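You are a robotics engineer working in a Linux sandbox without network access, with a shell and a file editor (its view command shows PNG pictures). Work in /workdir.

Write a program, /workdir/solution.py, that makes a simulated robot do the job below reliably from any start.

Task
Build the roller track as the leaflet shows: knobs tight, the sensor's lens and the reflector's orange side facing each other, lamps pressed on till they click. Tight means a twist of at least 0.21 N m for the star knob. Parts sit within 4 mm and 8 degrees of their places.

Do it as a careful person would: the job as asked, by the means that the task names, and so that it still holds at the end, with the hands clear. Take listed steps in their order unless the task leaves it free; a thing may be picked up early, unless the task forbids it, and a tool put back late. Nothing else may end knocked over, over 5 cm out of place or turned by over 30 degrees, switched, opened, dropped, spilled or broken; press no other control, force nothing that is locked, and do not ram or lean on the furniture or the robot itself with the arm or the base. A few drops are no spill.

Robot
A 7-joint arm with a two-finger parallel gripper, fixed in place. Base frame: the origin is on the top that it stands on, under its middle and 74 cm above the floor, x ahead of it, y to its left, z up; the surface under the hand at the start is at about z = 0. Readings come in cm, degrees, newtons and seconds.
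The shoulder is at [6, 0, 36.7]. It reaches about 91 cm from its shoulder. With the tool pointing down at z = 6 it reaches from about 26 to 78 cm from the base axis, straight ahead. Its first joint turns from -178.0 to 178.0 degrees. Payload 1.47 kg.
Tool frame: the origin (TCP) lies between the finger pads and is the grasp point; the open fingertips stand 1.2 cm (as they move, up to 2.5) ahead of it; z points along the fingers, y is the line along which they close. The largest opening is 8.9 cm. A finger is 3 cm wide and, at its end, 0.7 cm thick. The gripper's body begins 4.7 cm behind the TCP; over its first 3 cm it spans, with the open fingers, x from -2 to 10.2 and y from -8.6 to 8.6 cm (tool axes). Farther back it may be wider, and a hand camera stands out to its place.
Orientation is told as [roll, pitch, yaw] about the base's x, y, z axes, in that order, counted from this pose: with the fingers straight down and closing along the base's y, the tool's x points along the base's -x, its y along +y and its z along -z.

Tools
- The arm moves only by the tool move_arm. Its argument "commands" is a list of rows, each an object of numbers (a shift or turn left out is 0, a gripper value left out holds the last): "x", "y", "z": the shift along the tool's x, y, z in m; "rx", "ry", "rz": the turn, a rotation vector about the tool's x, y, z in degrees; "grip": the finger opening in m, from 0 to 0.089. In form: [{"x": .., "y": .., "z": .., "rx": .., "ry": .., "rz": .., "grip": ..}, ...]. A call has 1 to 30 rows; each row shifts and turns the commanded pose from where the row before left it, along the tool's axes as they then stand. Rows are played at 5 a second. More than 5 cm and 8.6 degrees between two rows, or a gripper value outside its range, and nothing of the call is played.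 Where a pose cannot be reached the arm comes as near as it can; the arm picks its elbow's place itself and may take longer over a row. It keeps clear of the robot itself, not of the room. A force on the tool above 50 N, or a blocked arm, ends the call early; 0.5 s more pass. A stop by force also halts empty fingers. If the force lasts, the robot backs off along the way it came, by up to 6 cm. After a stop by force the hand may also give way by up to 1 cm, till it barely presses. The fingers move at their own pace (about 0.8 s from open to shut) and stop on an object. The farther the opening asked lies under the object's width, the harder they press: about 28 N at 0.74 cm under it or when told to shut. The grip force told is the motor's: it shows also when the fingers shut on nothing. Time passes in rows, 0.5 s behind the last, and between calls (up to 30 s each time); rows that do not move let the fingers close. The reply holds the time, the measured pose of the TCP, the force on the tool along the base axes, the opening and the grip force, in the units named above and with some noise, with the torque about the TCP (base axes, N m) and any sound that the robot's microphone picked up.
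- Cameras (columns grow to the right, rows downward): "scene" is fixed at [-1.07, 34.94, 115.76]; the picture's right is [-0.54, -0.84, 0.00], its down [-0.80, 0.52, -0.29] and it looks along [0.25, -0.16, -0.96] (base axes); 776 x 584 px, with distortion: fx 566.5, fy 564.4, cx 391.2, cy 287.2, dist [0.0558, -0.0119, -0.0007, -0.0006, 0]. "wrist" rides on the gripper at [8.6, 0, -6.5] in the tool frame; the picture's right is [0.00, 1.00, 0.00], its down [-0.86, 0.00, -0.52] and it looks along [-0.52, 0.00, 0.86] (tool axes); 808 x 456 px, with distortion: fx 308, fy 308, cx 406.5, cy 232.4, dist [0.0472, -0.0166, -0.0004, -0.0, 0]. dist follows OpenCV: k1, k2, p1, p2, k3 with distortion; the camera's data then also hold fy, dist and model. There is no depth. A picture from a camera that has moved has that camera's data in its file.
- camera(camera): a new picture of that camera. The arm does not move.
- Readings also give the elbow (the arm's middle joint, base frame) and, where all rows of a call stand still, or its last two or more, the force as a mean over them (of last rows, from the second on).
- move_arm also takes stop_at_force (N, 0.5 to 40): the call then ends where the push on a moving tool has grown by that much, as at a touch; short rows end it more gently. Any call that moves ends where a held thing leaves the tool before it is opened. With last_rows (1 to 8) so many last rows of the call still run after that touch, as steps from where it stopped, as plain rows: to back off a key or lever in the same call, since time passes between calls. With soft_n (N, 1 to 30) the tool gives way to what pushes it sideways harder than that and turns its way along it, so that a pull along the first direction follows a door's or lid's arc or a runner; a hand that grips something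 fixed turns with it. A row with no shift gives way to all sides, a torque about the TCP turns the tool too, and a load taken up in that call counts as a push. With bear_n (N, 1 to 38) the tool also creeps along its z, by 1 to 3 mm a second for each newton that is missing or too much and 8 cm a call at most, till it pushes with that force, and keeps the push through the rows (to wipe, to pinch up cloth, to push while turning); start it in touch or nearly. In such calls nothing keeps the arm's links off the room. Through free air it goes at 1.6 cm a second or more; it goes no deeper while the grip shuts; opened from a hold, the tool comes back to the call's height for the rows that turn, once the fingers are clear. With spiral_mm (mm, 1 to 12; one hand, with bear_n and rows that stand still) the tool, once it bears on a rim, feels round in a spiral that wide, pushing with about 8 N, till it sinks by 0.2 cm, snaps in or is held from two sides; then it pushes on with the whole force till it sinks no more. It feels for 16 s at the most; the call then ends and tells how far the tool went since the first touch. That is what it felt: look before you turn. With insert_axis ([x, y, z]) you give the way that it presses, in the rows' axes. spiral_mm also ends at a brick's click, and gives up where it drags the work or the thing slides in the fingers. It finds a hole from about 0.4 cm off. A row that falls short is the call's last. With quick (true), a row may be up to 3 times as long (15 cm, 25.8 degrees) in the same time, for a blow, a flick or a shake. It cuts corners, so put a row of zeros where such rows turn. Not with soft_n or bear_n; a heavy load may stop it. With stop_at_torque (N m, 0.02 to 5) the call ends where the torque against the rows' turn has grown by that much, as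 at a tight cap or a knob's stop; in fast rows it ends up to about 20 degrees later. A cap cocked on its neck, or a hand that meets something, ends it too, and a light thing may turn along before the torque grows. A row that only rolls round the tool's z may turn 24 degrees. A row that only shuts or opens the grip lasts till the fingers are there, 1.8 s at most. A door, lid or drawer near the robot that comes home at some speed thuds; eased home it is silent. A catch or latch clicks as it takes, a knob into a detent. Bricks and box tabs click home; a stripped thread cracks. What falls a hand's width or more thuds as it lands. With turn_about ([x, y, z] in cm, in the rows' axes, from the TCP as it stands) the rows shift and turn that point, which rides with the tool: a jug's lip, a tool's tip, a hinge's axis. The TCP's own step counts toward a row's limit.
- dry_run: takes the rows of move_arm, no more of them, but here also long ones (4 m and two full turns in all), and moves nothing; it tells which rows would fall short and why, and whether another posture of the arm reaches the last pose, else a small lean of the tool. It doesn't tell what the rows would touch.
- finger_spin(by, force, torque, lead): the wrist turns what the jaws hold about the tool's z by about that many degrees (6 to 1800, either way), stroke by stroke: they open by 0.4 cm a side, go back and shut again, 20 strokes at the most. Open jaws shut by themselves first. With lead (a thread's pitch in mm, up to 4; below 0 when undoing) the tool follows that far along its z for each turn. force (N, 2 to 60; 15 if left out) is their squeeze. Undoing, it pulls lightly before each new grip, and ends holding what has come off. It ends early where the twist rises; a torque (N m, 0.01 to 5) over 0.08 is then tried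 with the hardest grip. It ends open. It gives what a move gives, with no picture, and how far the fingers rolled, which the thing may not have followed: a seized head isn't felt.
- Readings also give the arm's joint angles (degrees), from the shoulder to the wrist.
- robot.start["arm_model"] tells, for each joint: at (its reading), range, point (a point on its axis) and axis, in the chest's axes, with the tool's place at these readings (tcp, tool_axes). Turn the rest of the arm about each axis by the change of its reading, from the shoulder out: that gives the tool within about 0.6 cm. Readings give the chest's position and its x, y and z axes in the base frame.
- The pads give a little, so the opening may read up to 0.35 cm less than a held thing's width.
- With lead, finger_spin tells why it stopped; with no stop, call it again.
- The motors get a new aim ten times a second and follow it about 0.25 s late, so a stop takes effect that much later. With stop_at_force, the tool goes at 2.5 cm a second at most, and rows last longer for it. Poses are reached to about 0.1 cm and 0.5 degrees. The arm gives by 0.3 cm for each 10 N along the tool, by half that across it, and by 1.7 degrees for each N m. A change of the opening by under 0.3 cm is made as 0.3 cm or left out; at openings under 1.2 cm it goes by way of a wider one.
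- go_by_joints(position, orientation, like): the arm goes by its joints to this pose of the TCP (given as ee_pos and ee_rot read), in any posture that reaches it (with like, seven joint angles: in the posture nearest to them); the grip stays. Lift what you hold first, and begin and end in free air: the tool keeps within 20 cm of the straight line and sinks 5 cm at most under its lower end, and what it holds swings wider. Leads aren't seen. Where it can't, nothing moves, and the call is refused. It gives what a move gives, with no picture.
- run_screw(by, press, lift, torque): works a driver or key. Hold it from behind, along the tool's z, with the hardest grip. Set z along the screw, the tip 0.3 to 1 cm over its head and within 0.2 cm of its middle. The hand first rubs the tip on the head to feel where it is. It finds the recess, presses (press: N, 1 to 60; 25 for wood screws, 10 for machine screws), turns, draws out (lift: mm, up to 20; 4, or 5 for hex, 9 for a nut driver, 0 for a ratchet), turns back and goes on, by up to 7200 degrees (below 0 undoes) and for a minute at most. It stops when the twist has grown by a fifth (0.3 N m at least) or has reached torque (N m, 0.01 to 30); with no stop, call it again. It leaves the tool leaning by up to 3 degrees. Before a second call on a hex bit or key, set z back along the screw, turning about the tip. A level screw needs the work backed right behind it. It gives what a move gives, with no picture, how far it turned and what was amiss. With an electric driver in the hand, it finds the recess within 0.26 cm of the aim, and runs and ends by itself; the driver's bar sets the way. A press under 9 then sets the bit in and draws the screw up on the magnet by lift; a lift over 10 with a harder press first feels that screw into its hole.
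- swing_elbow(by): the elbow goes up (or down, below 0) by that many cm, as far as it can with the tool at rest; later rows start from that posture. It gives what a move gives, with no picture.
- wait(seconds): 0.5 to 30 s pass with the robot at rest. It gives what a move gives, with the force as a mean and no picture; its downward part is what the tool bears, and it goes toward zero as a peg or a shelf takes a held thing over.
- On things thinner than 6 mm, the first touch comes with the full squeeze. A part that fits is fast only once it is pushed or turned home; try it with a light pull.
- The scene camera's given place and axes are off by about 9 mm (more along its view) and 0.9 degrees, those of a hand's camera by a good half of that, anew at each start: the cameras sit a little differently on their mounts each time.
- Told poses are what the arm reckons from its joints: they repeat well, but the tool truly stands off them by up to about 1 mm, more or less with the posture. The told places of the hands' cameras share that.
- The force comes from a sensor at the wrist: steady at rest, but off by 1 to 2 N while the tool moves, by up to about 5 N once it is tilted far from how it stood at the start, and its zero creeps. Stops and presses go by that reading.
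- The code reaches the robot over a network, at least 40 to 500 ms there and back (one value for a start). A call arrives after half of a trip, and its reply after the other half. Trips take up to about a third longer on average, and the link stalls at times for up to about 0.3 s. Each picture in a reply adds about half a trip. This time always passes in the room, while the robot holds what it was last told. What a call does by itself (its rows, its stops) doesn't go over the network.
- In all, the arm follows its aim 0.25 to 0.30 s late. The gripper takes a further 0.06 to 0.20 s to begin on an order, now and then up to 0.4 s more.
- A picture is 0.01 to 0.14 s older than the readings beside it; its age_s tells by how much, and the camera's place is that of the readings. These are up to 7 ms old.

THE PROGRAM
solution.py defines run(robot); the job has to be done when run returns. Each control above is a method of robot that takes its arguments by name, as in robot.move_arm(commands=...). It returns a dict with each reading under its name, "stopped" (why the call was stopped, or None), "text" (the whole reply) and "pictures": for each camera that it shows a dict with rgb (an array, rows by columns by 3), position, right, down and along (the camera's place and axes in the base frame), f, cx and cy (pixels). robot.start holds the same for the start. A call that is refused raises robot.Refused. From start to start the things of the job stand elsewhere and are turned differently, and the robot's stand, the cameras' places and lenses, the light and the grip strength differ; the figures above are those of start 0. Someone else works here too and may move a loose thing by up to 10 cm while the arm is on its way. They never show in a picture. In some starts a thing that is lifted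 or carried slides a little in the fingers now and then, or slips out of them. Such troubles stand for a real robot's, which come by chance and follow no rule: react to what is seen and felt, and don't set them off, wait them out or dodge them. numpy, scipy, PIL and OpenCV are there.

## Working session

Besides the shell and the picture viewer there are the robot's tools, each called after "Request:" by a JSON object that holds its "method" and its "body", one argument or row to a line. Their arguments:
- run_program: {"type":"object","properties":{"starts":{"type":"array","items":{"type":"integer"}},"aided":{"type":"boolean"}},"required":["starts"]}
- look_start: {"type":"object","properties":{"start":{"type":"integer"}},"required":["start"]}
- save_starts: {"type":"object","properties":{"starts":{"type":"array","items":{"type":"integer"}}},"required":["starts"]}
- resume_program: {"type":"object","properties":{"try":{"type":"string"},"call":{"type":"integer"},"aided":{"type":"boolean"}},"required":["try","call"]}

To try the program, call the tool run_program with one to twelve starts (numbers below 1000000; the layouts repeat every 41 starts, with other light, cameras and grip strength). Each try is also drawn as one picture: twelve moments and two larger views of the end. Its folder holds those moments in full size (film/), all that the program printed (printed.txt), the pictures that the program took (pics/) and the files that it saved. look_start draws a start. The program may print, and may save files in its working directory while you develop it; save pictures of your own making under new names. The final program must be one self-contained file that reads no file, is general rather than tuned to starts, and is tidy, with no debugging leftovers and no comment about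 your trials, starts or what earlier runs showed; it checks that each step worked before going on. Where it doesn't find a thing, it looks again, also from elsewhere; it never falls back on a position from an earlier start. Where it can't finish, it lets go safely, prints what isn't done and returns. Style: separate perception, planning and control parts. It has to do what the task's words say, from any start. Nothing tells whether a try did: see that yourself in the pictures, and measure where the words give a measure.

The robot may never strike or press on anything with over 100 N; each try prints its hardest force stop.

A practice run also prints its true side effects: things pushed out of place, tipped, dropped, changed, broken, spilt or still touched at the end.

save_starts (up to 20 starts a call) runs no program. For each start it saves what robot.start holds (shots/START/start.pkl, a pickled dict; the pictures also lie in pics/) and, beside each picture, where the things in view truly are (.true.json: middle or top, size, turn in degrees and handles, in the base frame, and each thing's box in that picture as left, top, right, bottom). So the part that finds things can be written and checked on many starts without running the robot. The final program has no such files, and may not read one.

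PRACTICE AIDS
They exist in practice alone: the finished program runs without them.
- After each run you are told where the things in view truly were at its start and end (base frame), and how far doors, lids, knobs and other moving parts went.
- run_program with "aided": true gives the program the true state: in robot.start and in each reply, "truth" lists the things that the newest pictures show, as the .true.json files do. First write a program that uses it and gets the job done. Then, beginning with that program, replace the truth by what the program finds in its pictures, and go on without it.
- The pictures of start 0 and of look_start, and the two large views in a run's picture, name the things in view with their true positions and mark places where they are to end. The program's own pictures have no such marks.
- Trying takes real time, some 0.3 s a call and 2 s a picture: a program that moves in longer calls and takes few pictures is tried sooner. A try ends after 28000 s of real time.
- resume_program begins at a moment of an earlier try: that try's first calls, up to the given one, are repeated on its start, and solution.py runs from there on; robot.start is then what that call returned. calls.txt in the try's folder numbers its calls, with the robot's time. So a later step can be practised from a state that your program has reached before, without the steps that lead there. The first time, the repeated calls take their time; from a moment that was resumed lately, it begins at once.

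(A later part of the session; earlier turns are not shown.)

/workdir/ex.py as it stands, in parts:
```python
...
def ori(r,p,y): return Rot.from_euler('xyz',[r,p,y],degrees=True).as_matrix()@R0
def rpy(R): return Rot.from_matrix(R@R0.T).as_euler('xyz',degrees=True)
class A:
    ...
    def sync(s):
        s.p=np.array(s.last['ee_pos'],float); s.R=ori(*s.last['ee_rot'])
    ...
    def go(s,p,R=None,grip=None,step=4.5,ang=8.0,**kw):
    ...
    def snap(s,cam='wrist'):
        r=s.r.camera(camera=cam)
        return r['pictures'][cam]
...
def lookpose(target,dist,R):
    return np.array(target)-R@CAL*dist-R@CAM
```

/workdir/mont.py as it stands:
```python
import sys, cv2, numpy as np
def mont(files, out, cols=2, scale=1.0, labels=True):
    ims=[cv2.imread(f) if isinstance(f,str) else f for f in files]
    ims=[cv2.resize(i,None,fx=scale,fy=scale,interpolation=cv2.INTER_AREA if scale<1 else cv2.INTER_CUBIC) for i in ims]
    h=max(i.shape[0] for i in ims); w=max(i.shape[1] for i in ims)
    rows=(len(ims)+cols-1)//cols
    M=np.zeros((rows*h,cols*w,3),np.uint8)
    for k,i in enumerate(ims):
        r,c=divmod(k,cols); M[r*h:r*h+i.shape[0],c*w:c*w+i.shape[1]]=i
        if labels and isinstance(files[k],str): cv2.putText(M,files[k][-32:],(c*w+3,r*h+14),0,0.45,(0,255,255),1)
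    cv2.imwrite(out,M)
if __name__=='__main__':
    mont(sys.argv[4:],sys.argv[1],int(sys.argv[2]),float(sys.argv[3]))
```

```bash
cd /workdir; head -30 runs/005_start0/printed.txt | cut -c1-200; python3 mont.py v/a.png 2 1 runs/005_start0/pics/0{03,05,07,09,11,13,15,17}_wrist.png; ls runs/005_start0/pics | grep png | tr '\n' ' '; ls runs/005_start0/film
```

```text
t: 6.2
ee_pos: [40.09, 10.03, 34.97]
ee_rot: [0.1, 0.0, 0.1]
wrist_force: [0.2, -0.1, 0.3]
moment: [0.02, 0.02, 0.0]
width: 8.88
gripper_force: 0.1
joint angles: [-87.6, -89.2, 52.0, 128.2, 63.6, 118.5, 137.1]
elbow: [8.9, 29.39, 40.31]
chest position: [-0.01, 0.01, 36.7]
chest axes: [[1.0, 0.0, 0.0], [0.0, 1.0, 0.0], [0.0, 0.0, 1.0]]
go [23.8  13.   31.66] [0. 0. 0.] -> [23.68, 12.96, 31.7] [0.2, -0.3, 0.1] None [0.3, 0.8, 0.5] [-64.6, -111.0, 39.2, 150.7, 52.8, 131.7, 140.1] []
go [37.07 13.   30.25] [ 0. 25.  0.] -> [37.01, 12.97, 30.21] [0.1, 25.2, 0.2] None [0.1, -0.1, -0.7] [-91.6, -84.0, 65.6, 116.9, 55.8, 129.0, 138.9] []
go [45.43 28.   14.8 ] [ 0. 10.  0.] -> [45.37, 27.97, 14.82] [-0.1, 10.3, 0.0] None [0.1, 0.1, -0.1] [-83.8, -97.3, 80.1, 109.8, 91.1, 111.8, 166.6] []
go [45.43 13.   14.8 ] [ 0. 10.  0.] -> [45.28, 12.88, 14.82] [0.1, 10.2, 0.1] None [0.1, 0.3, -0.1] [-89.7, -96.3, 81.9, 124.1, 84.9, 108.7, 145.2] []
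go [45.43 -2.   14.8 ] [ 0. 10.  0.] -> [45.32, -2.11, 14.79] [0.0, 10.0, -0.1] None [-0.2, 0.1, -0.1] [-106.0, -96.6, 82.5, 127.9, 82.3, 105.8, 124.7] []
go [30.75 -2.   14.06] [ 0. 30.  0.] -> [30.6, -2.05, 14.09] [-0.1, 29.7, -0.2] None [0.2, 0.4, -0.2] [-95.6, -94.4, 87.9, 140.3, 65.2, 110.4, 118.5] []
go [30.75 13.   14.06] [ 0. 30.  0.] -> [30.65, 13.09, 14.06] [-0.3, 29.7, -0.1] None [0.2, 0.4, 0.1] [-77.5, -92.6, 86.3, 135.3, 71.3, 118.8, 142.1] []
go [30.75 28.   14.06] [ 0. 30.  0.] -> [30.68, 27.99, 14.01] [-0.2, 30.2, -0.2] None [-0.2, 0.2, 0.0] [-71.5, -90.1, 86.5, 120.4, 81.1, 122.5, 165.8] []
go [34.67 21.35 18.  ] [ 0.  0. 70.] -> [34.63, 21.29, 18.01] [0.1, 0.0, 69.9] None [0.1, 0.5, -0.1] [-55.0, -96.3, 77.8, 143.4, 83.9, 102.4, 91.7] []
go [44.22 15.59 17.75] [  0. -15.  80.] -> [44.08, 15.58, 17.74] [0.1, -14.8, 79.8] None [0.3, 0.0, -0.1] [-79.7, -87.7, 80.6, 139.4, 94.4, 101.6, 62.4] []
go [36.    7.24 29.63] [-0. 10. 90.] -> [35.94, 7.22, 29.59] [0.0, 10.2, 90.0] None [0.1, 0.0, -0.1] [-72.7, -94.2, 58.8, 141.5, 58.8, 105.8, 49.6] []
go [33.12 17.99 29.63] [  0.  10. -60.] -> [33.43, 16.54, 29.65] [-0.1, 9.9, -40.5] None [-0.4, 0.4, 0.1] [-94.6, -115.8, 42.6, 134.3, 74.6, 151.0, 175.2] []
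go [34.67  3.65 18.  ] [  0.   0. -70.] -> [34.22, 14.67, 28.26] [-0.3, 9.1, -41.7] None [-0.4, 0.5, -0.2] [-93.2, -115.6, 46.6, 136.6, 75.4, 146.7, 175.3] []
go [44.49  7.9  14.36] [  0. -10. -80.] -> [34.22, 14.68, 28.28] [-0.3, 8.9, -41.7] None [0.0, 0.3, -0.1] [-93.2, -115.7, 46.5, 136.6, 75.4, 146.7, 175.4] []
go [26.49  7.9  14.36] [  0. -10. -80.] -> [25.13, 7.29, 28.91] [-0.2, 9.0, -41.7] None [0.1, 0.2, -0.2] [-80.3, -107.5, 45.8, 153.0, 52.9, 133.4, 162.5] []
go [28.79 13.   33.36] [ 0. 10.  0.] -> [28.62, 8.55, 48.41] [19.3, 12.9, 42.2] None [0.2, 0.4, -0.2] [-73.5, -53.3, 44.4, 111.4, 28.7, 130.5, 106.1] []
go [ 48.06 -15.    11.73] [ 0. 10.  0.] -> [54.54, 4.18, 17.83] [19.5, 13.1, 42.1] None [0.1, -0.3, -0.3] [-126.8, -61.8, 105.9, 94.1, 54.9, 96.3, 107.9] []
go [ 36.37 -30.21  11.8 ] [  0.  10. -30.] -> [54.32, -14.52, 13.79] [15.6, 21.8, 12.6] None [0.4, 0.5, -0.3] [-152.7, -71.3, 107.1, 84.1, 57.1, 99.6, 119.5] []
go [ 25.57 -31.49  15.59] [ -0.  10. -50.] -> [47.5, -23.1, 17.65] [10.1, 26.5, -8.8] None [-0.2, 0.3, -0.1] [-158.7, -70.2, 100.8, 89.8, 53.9, 103.4, 125.9] []
000_scene.png 000_wrist.png 004_wrist.png 006_wrist.png 009_wrist.png 011_wrist.png 013_wrist.png 015_wrist.png 018_wrist.png 020_wrist.png 022_wrist.png 025_wrist.png 027_wrist.png 030_wrist.png 032_wrist.png 034_wrist.png 036_wrist.png 039_wrist.png 041_wrist.png 043_wrist.png 046_wrist.png 048_wrist.png 051_wrist.png 053_wrist.png 055_wrist.png 059_wrist.png 062_wrist.png 064_wrist.png 066_wrist.png 00_0s.png
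01_6s.png
02_11s.png
03_17s.png
04_24s.png
05_30s.png
06_41s.png
07_47s.png
08_53s.png
09_59s.png
10_65s.png
11_65s.png[ WARN:0@0.007] global loadsave.cpp:275 findDecoder imread_('runs/005_start0/pics/003_wrist.png'): can't open/read file: check file path/integrity
[ WARN:0@0.007] global loadsave.cpp:275 findDecoder imread_('runs/005_start0/pics/005_wrist.png'): can't open/read file: check file path/integrity
[ WARN:0@0.007] global loadsave.cpp:275 findDecoder imread_('runs/005_start0/pics/007_wrist.png'): can't open/read file: check file path/integrity
[ WARN:0@0.052] global loadsave.cpp:275 findDecoder imread_('runs/005_start0/pics/017_wrist.png'): can't open/read file: check file path/integrity
Traceback (most recent call last):
  File "/workdir/mont.py", line 13, in <module>
    mont(sys.argv[4:],sys.argv[1],int(sys.argv[2]),float(sys.argv[3]))
    ~~~~^^^^^^^^^^^^^^^^^^^^^^^^^^^^^^^^^^^^^^^^^^^^^^^^^^^^^^^^^^^^^^
  File "/workdir/mont.py", line 4, in mont
    ims=[cv2.resize(i,None,fx=scale,fy=scale,interpolation=cv2.INTER_AREA if scale<1 else cv2.INTER_CUBIC) for i in ims]
         ~~~~~~~~~~^^^^^^^^^^^^^^^^^^^^^^^^^^^^^^^^^^^^^^^^^^^^^^^^^^^^^^^^^^^^^^^^^^^^^^^^^^^^^^^^^^^^^^^
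cv2.error: OpenCV(4.12.0) /io/opencv/modules/imgproc/src/resize.cpp:4208: error: (-215:Assertion failed) !ssize.empty() in function 'resize'
```

View /workdir/v/a.png

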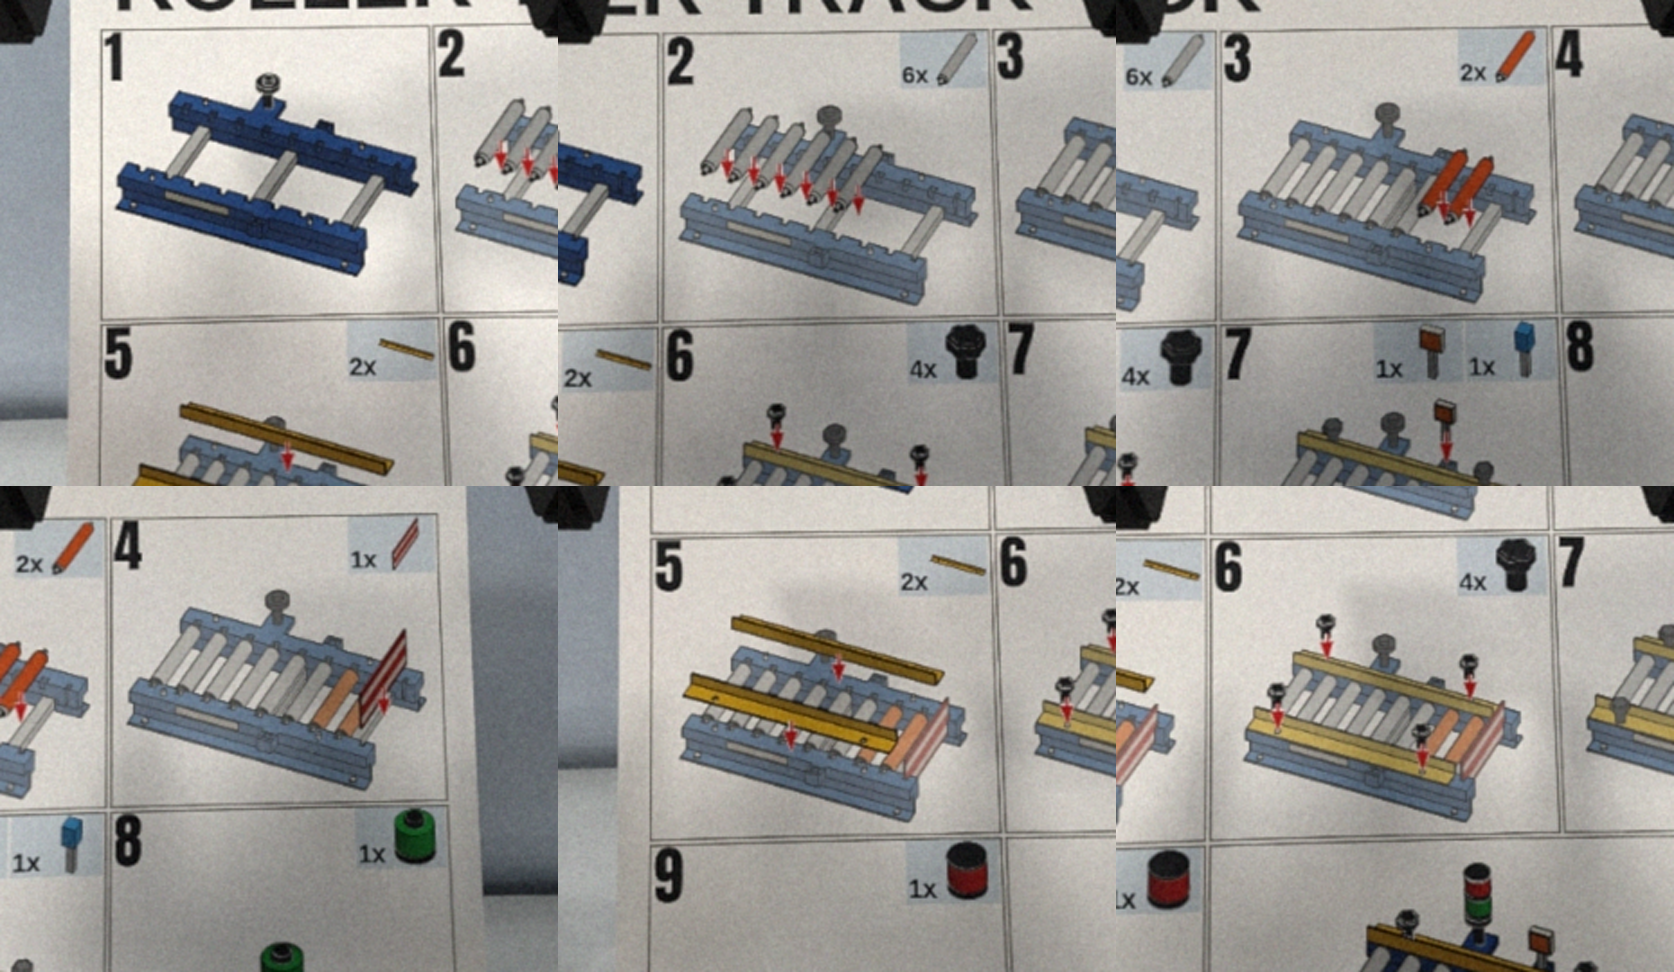

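```bash
cd /workdir; python3 mont.py v/a.png 2 1 runs/005_start0/pics/0{06,09,11,13,15,18,22,25}_wrist.png
python3 - <<'E'
import pickle, numpy as np
from scipy.spatial.transform import Rotation as Rot
np.set_printoptions(precision=3,suppress=True)
for s in (0,5):
    m=pickle.load(open(f'shots/{s}/start.pkl','rb'))['arm_model']
    P=np.array(m['point']);A=np.array(m['axis']);A/=np.linalg.norm(A,axis=1)[:,None];q=np.radians(m['at'])
    R=np.eye(3);t=np.zeros(3)
    for i in range(7):
        print(i,R@P[i]+t,R@A[i])
        Ri=Rot.from_rotvec(-q[i]*A[i]).as_matrix()
        t=t+R@(P[i]-Ri@P[i]);R=R@Ri
    print(R@np.array(m['tcp'])+t, R@np.array(m['tool_axes']).T)
E
```

```text
0 [6. 0. 0.] [0. 0. 1.]
1 [6. 0. 0.] [0. 1. 0.]
2 [ 6.001 -0.    29.296] [-0. -0.  1.]
3 [11.251 -0.003 29.306] [0. 1. 0.]
4 [ 3.503 -0.001 63.558] [-0. -0.  1.]
5 [ 3.503 -0.001 63.558] [ 0.  1. -0.]
6 [-4.102  0.001 73.254] [-0.  0.  1.]
[-4.101  0.006 88.234] [[-1. -0. -0.]
 [ 0. -1.  0.]
 [ 0.  0.  1.]]
0 [6. 0. 0.] [0. 0. 1.]
1 [6. 0. 0.] [-0.  1.  0.]
2 [ 6.001 -0.003 29.302] [0. 0. 1.]
3 [11.253 -0.014 29.3  ] [-0.  1. -0.]
4 [ 3.504 -0.01  63.552] [0. 0. 1.]
5 [ 3.504 -0.01  63.552] [-0.  1. -0.]
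6 [-4.091 -0.007 73.252] [0. 0. 1.]
[-4.091 -0.005 88.232] [[-1.  0.  0.]
 [-0. -1.  0.]
 [ 0.  0.  1.]]
```

View /workdir/v/a.png

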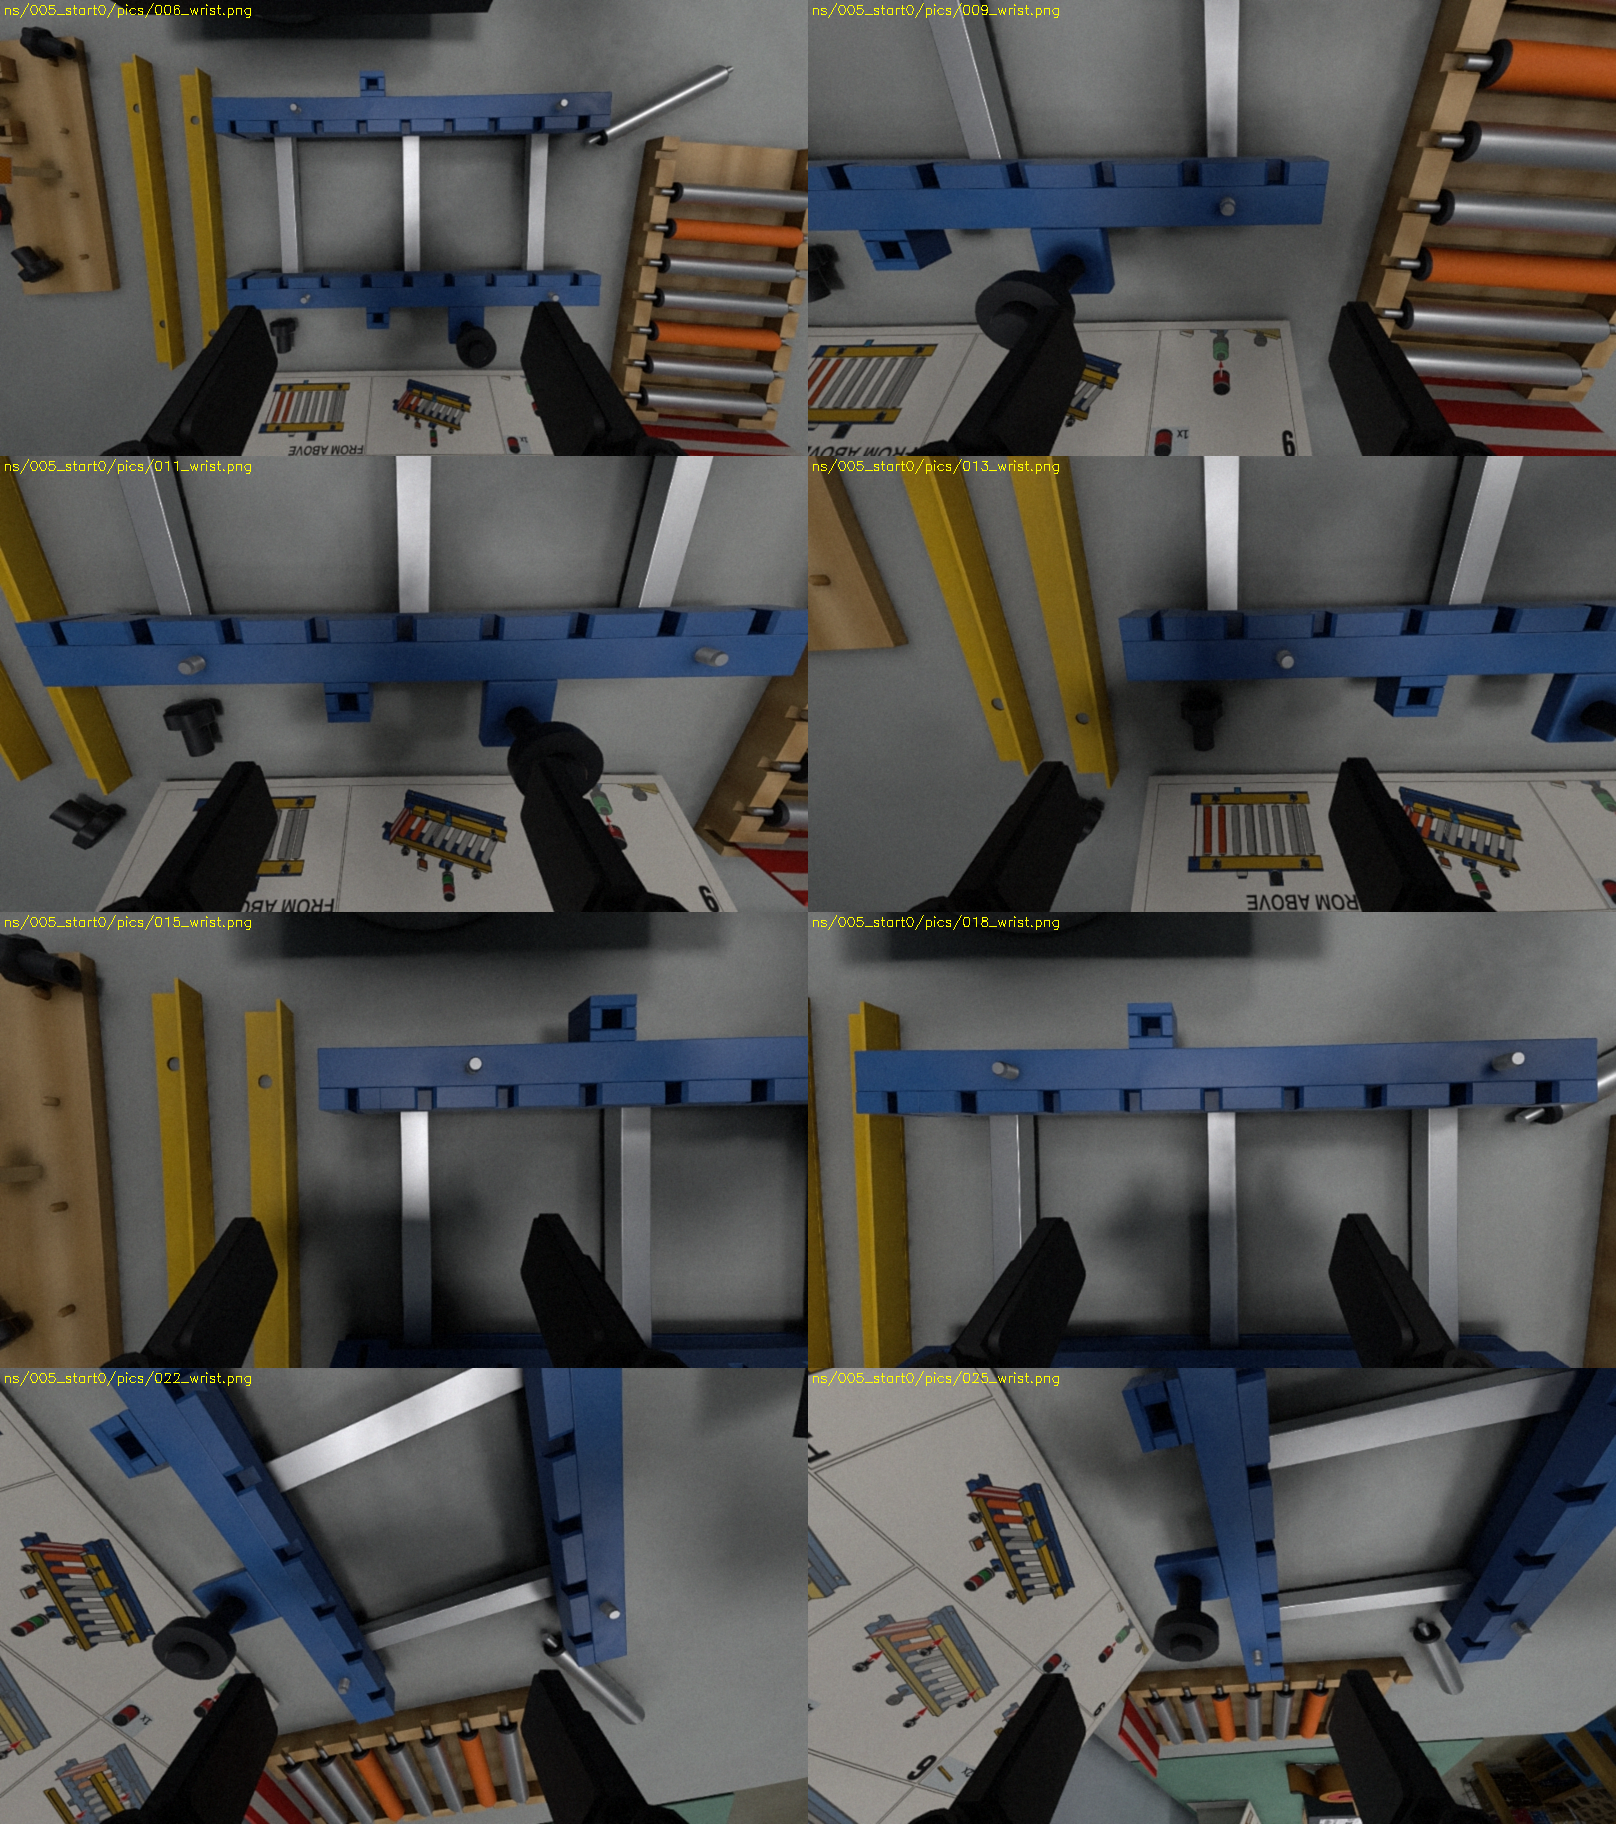

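View /workdir/runs/005_start0/film.png

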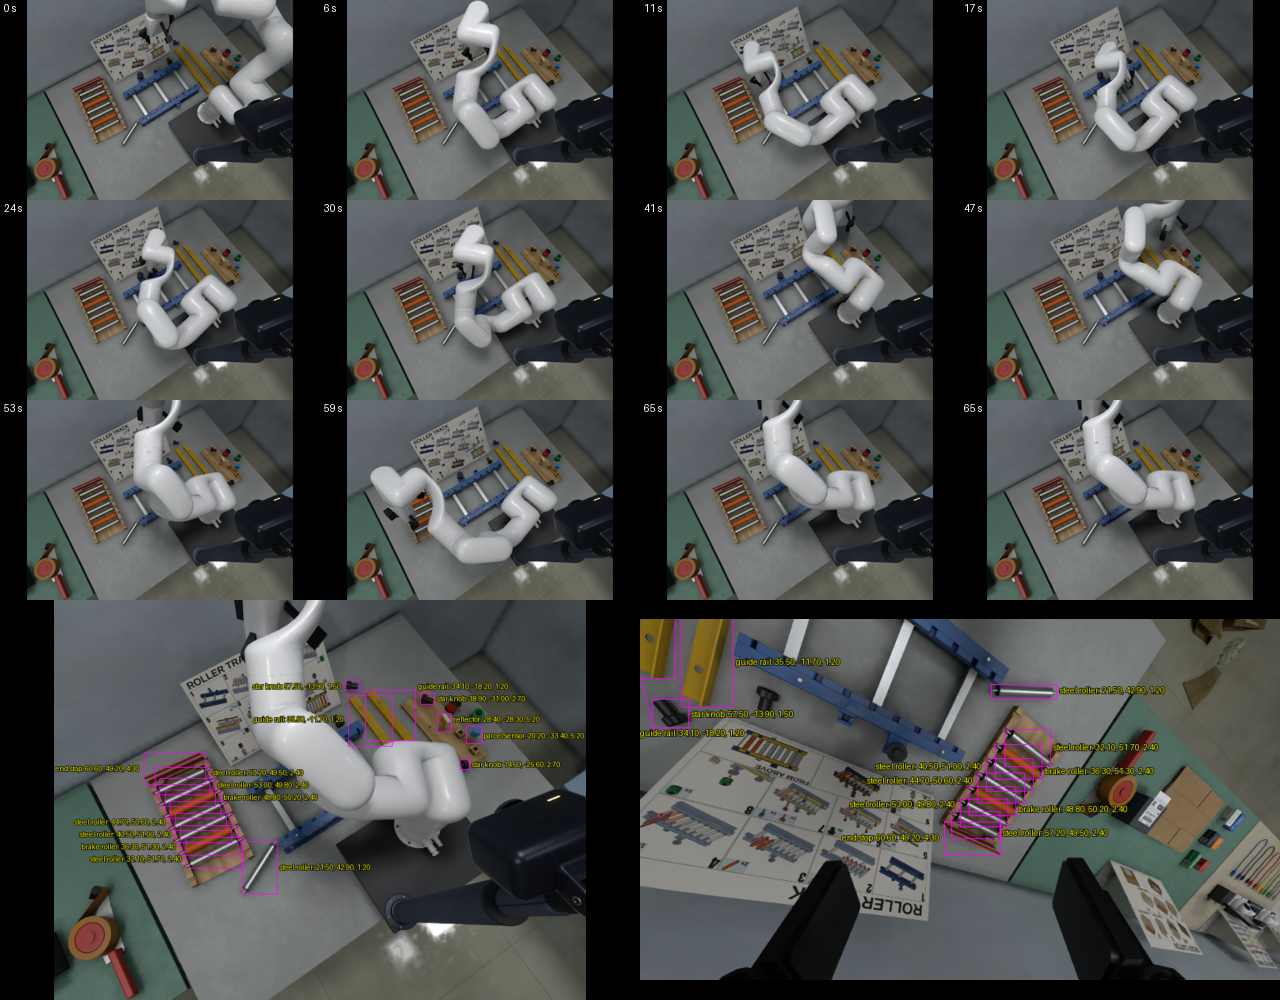

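```bash
cd /workdir; cat > kin.py <<'E'
import numpy as np
def rot(axis,a):
    a=np.asarray(a,float);c,s=np.cos(a),np.sin(a);R=np.zeros(a.shape+(3,3))
    i,j=(axis+1)%3,(axis+2)%3
    R[...,axis,axis]=1;R[...,i,i]=c;R[...,j,j]=c;R[...,i,j]=-s;R[...,j,i]=s
    return R
S=np.array([6,0,36.7]);E=np.array([5.25,0,29.3]);F=np.array([-7.75,0,34.25]);H=np.array([-7.6,0,24.68]);M=np.diag([-1.,-1,1])
LIM=np.array([[-175.0, 175.0], [-116.0, 118.0], [-175.0, 175.0], [-3.0, 181.0], [-175.0, 175.0], [-95.0, 178.0], [-175.0, 175.0]])
def fk(q):
    q=np.radians(q)
    R3=rot(2,q[...,0])@rot(1,q[...,1])@rot(2,q[...,2]);R4=R3@rot(1,q[...,3]);R6=R4@rot(2,q[...,4])@rot(1,q[...,5])
    e=S+R3@E;w=e+R4@F
    return w+R6@H,R6@rot(2,q[...,6])@M,e,w
def family(p,R,step=2):
    q7=np.radians(np.arange(-174,175,step))
    R6=R@M.T@rot(2,-q7);W=p-R6@H-S;d=np.linalg.norm(W,axis=1);n=W/d[:,None];a6=R6[:,:,1]
    le,lf=np.linalg.norm(E),np.linalg.norm(F)
    c=(d*d-le*le-lf*lf)/(2*le*lf);ok=np.abs(c)<1
    q4=np.arccos(np.clip(c,-1,1))+np.arctan2(E[0],E[2])-np.arctan2(F[0],F[2])
    v=E+rot(1,q4)@F;th=np.arctan2(v[:,0],v[:,2]);g=q4-th
    na=(n*a6).sum(1);b=a6-na[:,None]*n;lb=np.linalg.norm(b,axis=1)+1e-9;b/=lb[:,None]
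    k=-na/np.tan(g)/lb;ok&=np.abs(k)<=1;k=np.clip(k,-1,1)
    out=[]
    for sg in (1,-1):
        m=k[:,None]*b+sg*np.sqrt(1-k*k)[:,None]*np.cross(n,b)
        R3=np.stack([m,np.cross(n,m),n],2)@rot(1,-th)
        Q=np.swapaxes(R3@rot(1,q4),1,2)@R6
        q5=np.arctan2(-Q[:,0,1],Q[:,1,1]);q6=np.arctan2(-Q[:,2,0],Q[:,2,2])
        for t in (1,-1):
            q2=t*np.arccos(np.clip(R3[:,2,2],-1,1));q1=np.arctan2(t*R3[:,1,2],t*R3[:,0,2]);q3=np.arctan2(t*R3[:,2,1],-t*R3[:,2,0])
            out.append(np.degrees(np.stack([q1,q2,q3,q4,q5,q6,q7],1))[ok])
    q=np.concatenate(out)
    return q[((q>LIM[:,0])&(q<LIM[:,1])).all(1)]
def swivel(q):
    _,_,e,w=fk(q);n=w-S;n/=np.linalg.norm(n,axis=-1,keepdims=True)
    side=np.cross([0,0,1.],n);side/=np.linalg.norm(side,axis=-1,keepdims=True);up=np.cross(n,side)
    return np.degrees(np.arctan2(((e-S)*side).sum(-1),((e-S)*up).sum(-1)))
def best(p,R,near=None):
    q=family(np.array(p,float),R)
    if not len(q): return None
    marg=np.minimum(q-LIM[:,0],LIM[:,1]-q)
    cost=(swivel(q)/30)**2+(np.clip(30-marg,0,None)**2).sum(1)/100+(q[:,2]/90)**2+(q[:,4]/120)**2
    if near is not None: cost+=((q-near)**2).sum(1)/200**2
    return q[np.argmin(cost)]
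E
python3 - <<'E'
from kin import *
from ex import *
np.set_printoptions(precision=1,suppress=True)
p,R,e,w=fk(np.array([92.61, -41.89, -60.53, 118.0, -35.67, 86.39, -137.93]));print(p,rpy(R),e)
f=family(p,R);print(len(f),np.abs(fk(f)[0]-p).max(),np.abs(fk(f)[1]-R).max())
for pos in ([36,10,6],[36,10,35],[26,0,8],[60,45,4],[15,-25,3]):
  for y in (0,30,90,180,270,330):
    q=best(pos,ori(0,0,y));print(pos,y,q,None if q is None else swivel(q).round())
E
cat > solution.py <<'E'
import sys, os
sys.path.insert(0,'/workdir')
from ex import *
import kin
np.set_printoptions(precision=1,suppress=True)
def run(robot):
    a=A(robot)
    def rep(tag):
        q=np.array(a.last['joint angles']);print(tag,'t',a.last['t'],q,'sw',kin.swivel(q).round())
    def jump(p,R):
        q=kin.best(p,R,np.array(a.last['joint angles']))
        try:
            a.last=robot.go_by_joints(position=[float(x) for x in p],orientation=[float(x) for x in rpy(R)],like=[float(x) for x in q]); a.sync()
        except robot.Refused as e: print('refused',e)
        print('want',np.array(p),q); rep('jump'); print(a.last['ee_pos'],a.last['ee_rot'])
    def view(t,d,yaw,pitch):
        R=ori(0,pitch,yaw)
        p=lookpose(t,d,R)
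        a.sync()
        a.go(p,R); rep('   '); a.snap()
    jump([40,10,35],ori(0,0,180))
    for k in range(3):
        a.go([40,10,15]); rep('down'); a.go([40,10,35]); rep('up')
    view([36,13,4],36,180,10)
    view([27,13,4],22,180,-10)
    view([45,13,4],22,180,30)
    view([45,20,7],20,130,0)
    view([45,5,5],20,230,0)
    view([27,8,4],20,260,-20)
    view([36,-6,3],20,270,-20)
    view([36,-15,1],36,270,20)
    view([48,-15,1],20,250,10)
    view([22,-15,1],20,200,10)
    view([36,-30,2],19,220,10)
    view([26,-32,4],22,180,10)
    view([24,-32,4],20,120,0)
    view([24,-32,4],20,240,-10)
    view([24,-32,4],20,270,30)
    jump([30,-30,25],ori(0,0,60))
    view([24,-32,4],20,60,0)
    view([36,-31,2],18,60,0)
    jump([40,30,35],ori(0,0,140))
    view([55,50,3],24,140,10)
    view([58,50,3],20,200,10)
    view([40,50,3],28,180,20)
    view([24,44,2],22,140,20)
    view([36,32,3],20,100,-20)
    a.go([40,10,35],ori(0,0,180))
    print(robot.dry_run(commands=[dict(rz=100),dict(rz=100),dict(x=0.5)])['text'])
    print(robot.swing_elbow(by=-3)['text'])
E
```

```text
[45.7  7.6 39.8] [ 0.1 -0.2  0.2] [ 11.4 -17.4  60.2]
208 1.0601357303130499e-07 2.6044078395640047e-09
[36, 10, 6] 0 [ -11.3   16.5   21.1  156.9  -37.4    9.7 -134. ] -6.0
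[36, 10, 6] 30 [ 49.3  16.6 -22.  156.7  38.6   9.9 140. ] 6.0
[36, 10, 6] 90 [ 49.3  16.6 -22.  156.7  38.6   9.9  80. ] 6.0
[36, 10, 6] 180 [ 49.3  16.6 -22.  156.7  38.6   9.9 -10. ] 6.0
[36, 10, 6] 270 [  49.3   16.6  -22.   156.7   38.6    9.9 -100. ] 6.0
[36, 10, 6] 330 [ -11.3   16.5   21.1  156.9  -37.4    9.7 -104. ] -6.0
[36, 10, 35] 0 [  47.6  -34.7  -24.2  141.5  -14.3   71.4 -148. ] -19.0
[36, 10, 35] 30 [-19.9 -37.5  31.3 141.2  19.3  73.  150. ] 26.0
[36, 10, 35] 90 [ 17.5 -31.4   0.8 141.9   0.5  69.4 108. ] 1.0
[36, 10, 35] 180 [ 17.5 -31.4   0.8 141.9   0.5  69.4  18. ] 1.0
[36, 10, 35] 270 [ 17.5 -31.4   0.8 141.9   0.5  69.4 -72. ] 1.0
[36, 10, 35] 330 [  17.5  -31.4    0.8  141.9    0.5   69.4 -132. ] 1.0
[26, 0, 8] 0 [  25.8   14.3  -37.1  155.9 -145.4  -15.2  -44. ] 9.0
[26, 0, 8] 30 [  25.8   14.3  -37.1  155.9 -145.4  -15.2  -74. ] 9.0
[26, 0, 8] 90 [-25.8  14.3  37.1 155.9 145.4 -15.2 -46. ] -9.0
[26, 0, 8] 180 [ -25.8   14.3   37.1  155.9  145.4  -15.2 -136. ] -9.0
[26, 0, 8] 270 [  25.8   14.3  -37.1  155.9 -145.4  -15.2   46. ] 9.0
[26, 0, 8] 330 [-25.8  14.3  37.1 155.9 145.4 -15.2  74. ] -9.0
[60, 45, 4] 0 [  39.6   72.9    0.5   49.1   -0.5   58.  -140. ] -0.0
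[60, 45, 4] 30 [  26.2   77.1   31.5   47.6  -35.1   62.5 -158. ] -31.0
[60, 45, 4] 90 [ 39.6  72.9   0.5  49.1  -0.5  58.  130. ] -0.0
[60, 45, 4] 180 [39.6 72.9  0.5 49.1 -0.5 58.  40. ] -0.0
[60, 45, 4] 270 [ 39.6  72.9   0.5  49.1  -0.5  58.  -50. ] -0.0
[60, 45, 4] 330 [  39.6   72.9    0.5   49.1   -0.5   58.  -110. ] -0.0
[15, -25, 3] 0 [-47.3  22.3  -6.2 157.4  78.9   2.4  48. ] 3.0
[15, -25, 3] 30 [-94.3  22.4   7.4 157.3 -79.5   2.8 142. ] -3.0
[15, -25, 3] 90 [-94.3  22.4   7.4 157.3 -79.5   2.8  82. ] -3.0
[15, -25, 3] 180 [-94.3  22.4   7.4 157.3 -79.5   2.8  -8. ] -3.0
[15, -25, 3] 270 [-94.3  22.4   7.4 157.3 -79.5   2.8 -98. ] -3.0
[15, -25, 3] 330 [-47.3  22.3  -6.2 157.4  78.9   2.4  78. ] 3.0
```

Request:
{"method": "run_program", "body": {
  "starts": [0],
  "aided": true
}}

```text
start 0: the program ran to its end; ended at 73 s after 56 calls; force stops 0; side effects: none; picture: runs/006_start0/film.png
truly, at the start (base frame, cm): steel roller middle [21.5, 42.9, 1.2], turned 27.0 degrees; steel roller middle [32.1, 51.7, 2.4], turned -5.0 degrees; steel roller middle [40.5, 51.0, 2.4], turned -5.0 degrees; steel roller middle [44.7, 50.6, 2.4], turned -5.0 degrees; steel roller middle [53.0, 49.8, 2.4], turned -5.0 degrees; steel roller middle [57.2, 49.5, 2.4], turned -5.0 degrees; brake roller middle [36.3, 51.3, 2.4], turned -5.0 degrees; brake roller middle [48.8, 50.2, 2.4], turned -5.0 degrees; end stop middle [60.6, 49.2, 4.3], turned -5.0 degrees; guide rail middle [35.5, -11.7, 1.2], turned 0.0 degrees; guide rail middle [34.1, -18.2, 1.2], turned 1.0 degrees; parcel sensor middle [20.2, -33.4, 5.2], turned -61.0 degrees; reflector middle [28.4, -28.3, 5.2], turned 174.0 degrees; star knob middle [38.9, -31.0, 2.7],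 turned -119.0 degrees; star knob middle [14.6, -25.6, 2.7], turned 64.0 degrees; star knob middle [57.5, -13.9, 1.5], turned -133.0 degrees
truly, at the end (base frame, cm): steel roller middle [21.5, 42.9, 1.2], turned 27.0 degrees; steel roller middle [32.1, 51.7, 2.4], turned -5.0 degrees; steel roller middle [40.5, 51.0, 2.4], turned -5.0 degrees; steel roller middle [44.7, 50.6, 2.4], turned -5.0 degrees; steel roller middle [53.0, 49.8, 2.4], turned -5.0 degrees; steel roller middle [57.2, 49.5, 2.4], turned -5.0 degrees; brake roller middle [36.3, 51.3, 2.4], turned -5.0 degrees; brake roller middle [48.8, 50.2, 2.4], turned -5.0 degrees; end stop middle [60.6, 49.2, 4.3], turned -5.0 degrees; guide rail middle [35.5, -11.7, 1.2], turned 0.0 degrees; guide rail middle [34.1, -18.2, 1.2], turned 1.0 degrees; parcel sensor middle [20.2, -33.4, 5.2], turned -61.0 degrees; reflector middle [28.4, -28.3, 5.2], turned 174.0 degrees; star knob middle [38.9, -31.0, 2.7], turned -119.0 degrees; star knob middle [14.6, -25.6, 2.7], turned 64.0 degrees; star knob middle [57.5, -13.9, 1.5], turned -133.0 degrees
8  72. ]
jump t 50.1 [-32.3 -10.9 -18.8 141.8  -4.9  48.4  72.4] sw -4.0
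[29.97, -29.98, 24.94] [-0.2, 0.2, 60.0]
go [ 23.1 -33.6  14.6] [ 0.  0. 60.] -> [23.2, -33.49, 14.58] [0.1, -0.2, 60.2] None [0.0, 0.2, 0.0] [-36.4, 3.7, -26.0, 148.0, 3.7, 28.9, 54.2] []
    t 52.0 [-36.4   3.7 -26.  148.    3.7  28.9  54.2] sw 2.0
go [ 35.6 -31.7  10.9] [ 0.  0. 60.] -> [35.8, -31.67, 10.87] [0.3, 0.2, 59.8] None [0.7, -0.1, -0.1] [-28.0, 18.9, -17.5, 135.9, 11.9, 26.8, 64.9] []
    t 53.3 [-28.   18.9 -17.5 135.9  11.9  26.8  64.9] sw 6.0
want [40 30 35] [ 17.9  -4.2  22.8 117.5   1.8  66.4  80. ]
jump t 55.9 [ 19.2  -4.1  21.5 117.4   1.4  66.4  80.1] sw 2.0
[40.16, 29.91, 34.97] [0.0, 0.2, 140.0]
go [56.1 49.1 17.5] [  0.  10. 140.] -> [55.92, 49.22, 17.56] [0.2, 9.7, 140.1] None [0.1, 0.1, -0.1] [40.2, 59.2, 15.0, 53.3, -24.1, 69.9, 96.6] []
    t 58.7 [ 40.2  59.2  15.   53.3 -24.1  69.9  96.6] sw -13.0
go [57.9 50.  13.7] [   0.   10. -160.] -> [57.85, 50.01, 13.71] [0.2, 10.2, -159.9] None [0.2, 0.1, -0.1] [29.8, 60.3, 26.5, 63.5, -33.8, 53.8, 40.8] []
    t 61.9 [ 29.8  60.3  26.5  63.5 -33.8  53.8  40.8] sw -23.0
go [39.6 50.  21.4] [  0.  20. 180.] -> [39.76, 49.91, 21.35] [-0.1, 20.0, -179.9] None [0.1, 0.0, -0.2] [40.6, 28.6, 23.2, 103.2, -40.1, 46.9, 87.3] []
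    t 64.3 [ 40.6  28.6  23.2 103.2 -40.1  46.9  87.3] sw -11.0
go [22.8 45.  14.5] [  0.  20. 140.] -> [22.78, 45.13, 14.54] [0.0, 19.9, 139.6] None [0.5, 0.1, -0.2] [56.7, 26.1, 21.1, 115.7, -33.5, 54.5, 140.3] []
    t 66.3 [ 56.7  26.1  21.1 115.7 -33.5  54.5 140.3] sw -9.0
go [36.9 26.8 12.3] [  0. -20. 100.] -> [36.93, 26.87, 12.28] [-0.2, -19.9, 100.3] None [-0.1, 0.3, 0.0] [-3.7, 13.7, 40.5, 147.2, 34.1, 16.2, 82.7] []
    t 69.2 [ -3.7  13.7  40.5 147.2  34.1  16.2  82.7] sw -9.0
go [40 10 35] [  0.   0. 180.] -> [40.03, 10.02, 34.97] [-0.3, -0.1, -179.9] None [0.1, 0.0, -0.4] [-8.8, -25.2, 21.8, 135.7, 10.1, 68.2, 7.2] []
would fall short: row 2, 3 (row 2: the arm would meet the robot's body; short by 0.0 cm and 5.0 degrees; no clear posture reaches the last pose from here; it does with the tool turned by [-14.0, 5.0, 0.0] degrees about the base axes)
t: 73.4
ee_pos: [40.0, 10.03, 34.96]
ee_rot: [-0.1, -0.2, 179.9]
wrist_force: [0.2, 0.2, -0.2]
moment: [-0.03, 0.03, 0.0]
width: 8.88
gripper_force: 0.1
joint angles: [-40.0, -35.8, 46.5, 134.4, 26.3, 73.9, -7.4]
elbow: [-2.39, 12.08, 62.61]
chest position: [-0.01, 0.01, 36.7]
chest axes: [[1.0, 0.0, 0.0], [0.0, 1.0, 0.0], [0.0, 0.0, 1.0]]
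```

```bash
cd /workdir; head -48 runs/006_start0/printed.txt | cut -c1-150 | sed 's/None.*//' ; ls runs/006_start0/pics | grep png | tr '\n' ' '; python3 - <<'E'
import glob
from mont import mont
fs=sorted(glob.glob('runs/006_start0/pics/*wrist.png'))[1:]
mont(fs[6:14],'v/a.png',2,1)
mont(fs[14:22],'v/b.png',2,1)
E
```

```text
want [40 10 35] [ 21.1 -23.3  -4.2 135.9  -1.8  67.4  18. ]
jump t 3.9 [ 22.  -23.4  -4.9 135.9  -2.2  67.4  18.4] sw -3.0
[40.03, 10.01, 35.02] [0.1, 0.1, 180.0]
go [40 10 15] [  0.1   0.1 180. ] -> [39.95, 10.0, 15.01] [0.0, -0.1, -179.9] 
down t 5.4 [ 21.5  -1.1  -5.1 152.6  -0.2  28.6  16.5] sw -0.0
go [40 10 35] [  0.1   0.1 180. ] -> [39.93, 9.93, 35.0] [0.0, 0.2, -179.9] 
up t 7.0 [ 20.4 -23.7  -3.5 136.2  -1.6  67.2  17.7] sw -2.0
go [40 10 15] [  0.1   0.1 180. ] -> [40.0, 10.03, 15.05] [0.0, -0.1, -179.9] 
down t 8.6 [ 19.9  -1.1  -3.5 152.5  -0.2  28.7  16.4] sw -0.0
go [40 10 35] [  0.1   0.1 180. ] -> [39.94, 9.89, 34.94] [0.0, 0.2, -179.9] 
up t 10.2 [ 20.9 -23.6  -4.  136.2  -1.8  67.2  17.8] sw -2.0
go [40 10 15] [  0.1   0.1 180. ] -> [39.93, 10.0, 15.02] [0.0, 0.0, -179.9] 
down t 11.8 [ 20.4  -1.2  -4.  152.7  -0.2  28.6  16.5] sw -0.0
go [40 10 35] [  0.1   0.1 180. ] -> [40.0, 9.9, 35.07] [0.0, 0.2, -179.9] 
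up t 13.5 [ 19.4 -23.5  -2.7 136.   -1.2  67.4  17.3] sw -1.0
go [41.8 13.  29.6] [  0.  10. 180.] -> [41.72, 13.09, 29.56] [0.0, 9.5, 179.9] 
    t 14.5 [ 21.8 -21.5  -0.1 146.1  -4.9  46.6  24.9] sw -0.0
go [31.9 13.  15.6] [  0. -10. 180.] -> [31.99, 12.93, 15.56] [0.1, -9.8, 179.9] 
    t 16.0 [ 25.5  -8.1  -1.2 157.1   5.9  40.2  19.6] sw -0.0
go [41.3 13.  16.1] [  0.  30. 180.] -> [41.38, 13.1, 16.03] [0.0, 30.0, -179.8] 
    t 18.0 [ -14.4   -1.8   28.2  154.2 -107.5    6.3  119.8] sw 1.0
go [46.2 18.6 17.6] [  0.   0. 130.] -> [46.11, 18.61, 17.62] [-0.1, -0.1, 130.0] 
    t 20.2 [ -7.3  10.4  32.  133.8  -8.9  37.6  81.4] sw -6.0
go [46.2  6.4 15.6] [   0.    0. -130.] -> [46.22, 6.33, 15.59] [-0.1, 0.0, -130.1] 
    t 23.5 [-27.    7.9  35.3 141.6  -8.3  32.3 -34.8] sw -5.0
go [27.9 13.2 13.3] [   0.  -20. -100.] -> [27.77, 13.25, 13.21] [0.6, -20.1, -100.0] 
    t 25.2 [-12.4  -8.1  54.2 159.7 -10.   40.9 -31.1] sw 7.0
go [36.  -0.7 12.3] [  0. -20. -90.] -> [36.09, -0.73, 12.26] [-0.2, -20.0, -90.1] 
    t 26.8 [-31.   -1.2  37.7 159.  -39.7  30.9 -47.2] sw 1.0
go [ 36.  -13.8  27.2] [  0.  20. -90.] -> [35.89, -13.82, 27.25] [0.4, 20.2, -90.1] 
    t 28.6 [ -27.4  -14.7   -7.7  141.2   16.2   65.7 -132.8] sw -2.0
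go [ 48.  -15.1  11.7] [   0.   10. -110.] -> [47.91, -14.98, 11.63] [-0.5, 9.9, -110.0] 
    t 30.4 [ -20.1   18.7   -2.1  132.6   20.6   31.2 -110. ] sw 1.0
go [ 21.9 -15.   11.7] [   0.   10. -160.] -> [21.93, -14.99, 11.7] [0.0, 10.1, -159.8] 
    t 33.4 [-18.3 -24.  -50.3 181.1 -30.5  16.3 -56.9] sw -18.0
go [ 35.7 -30.3  11.8] [   0.   10. -140.] -> [35.63, -30.4, 11.76] [0.0, 9.7, -140.4] 
    t 35.2 [  76.2  -25.4 -128.6  138.1  -21.4   27.9  -75.5] sw -20.0
go [ 26.7 -32.   16.6] [  0.  10. 180.] -> [26.61, -31.99, 16.56] [0.0, 10.1, -179.8] 
    t 36.9 [  47.3    4.4 -105.8  150.3   27.9   28.5  -82.9] sw 4.0
go [ 24.9 -33.6  14.6] [  0.   0. 120.] -> [24.94, -33.62, 14.65] [-0.2, 0.1, 120.0] 
    t 39.1 [  57.6   -9.6 -120.2  146.   -16.3   30.    11.3] sw -8.0
go [ 25.8 -28.9  14.1] [   0.  -10. -120.] -> [25.87, -28.83, 14.04] [0.1, -9.9, -119.9] 
    t 43.0 [ 32.   -9.6 -88.3 154.3 -42.5  27.8 -78.6] sw -10.0
go [ 24.  -35.7  14.1] [  0.  30. -90.] -> [23.95, -35.77, 14.12] [-0.3, 30.0, -90.2] 
    t 45.2 [  53.2  -50.7 -114.4  114.4  -31.6   74.9 -132.1] sw -45.0
want [ 30 -30  25] [-33.6 -10.7 -17.5 141.5  -4.3  48.8  72. ]
jump t 50.1 [-32.3 -10.9 -18.8 141.8  -4.9  48.4  72.4] sw -4.0
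[29.97, -29.98, 24.94] [-0.2, 0.2, 60.0]
000_scene.png 000_wrist.png 011_wrist.png 013_wrist.png 016_wrist.png 018_wrist.png 021_wrist.png 023_wrist.png 025_wrist.png 028_wrist.png 030_wrist.png 032_wrist.png 035_wrist.png 037_wrist.png 039_wrist.png 042_wrist.png 044_wrist.png 048_wrist.png 050_wrist.png 054_wrist.png 057_wrist.png 059_wrist.png 061_wrist.png 064_wrist.png 
```

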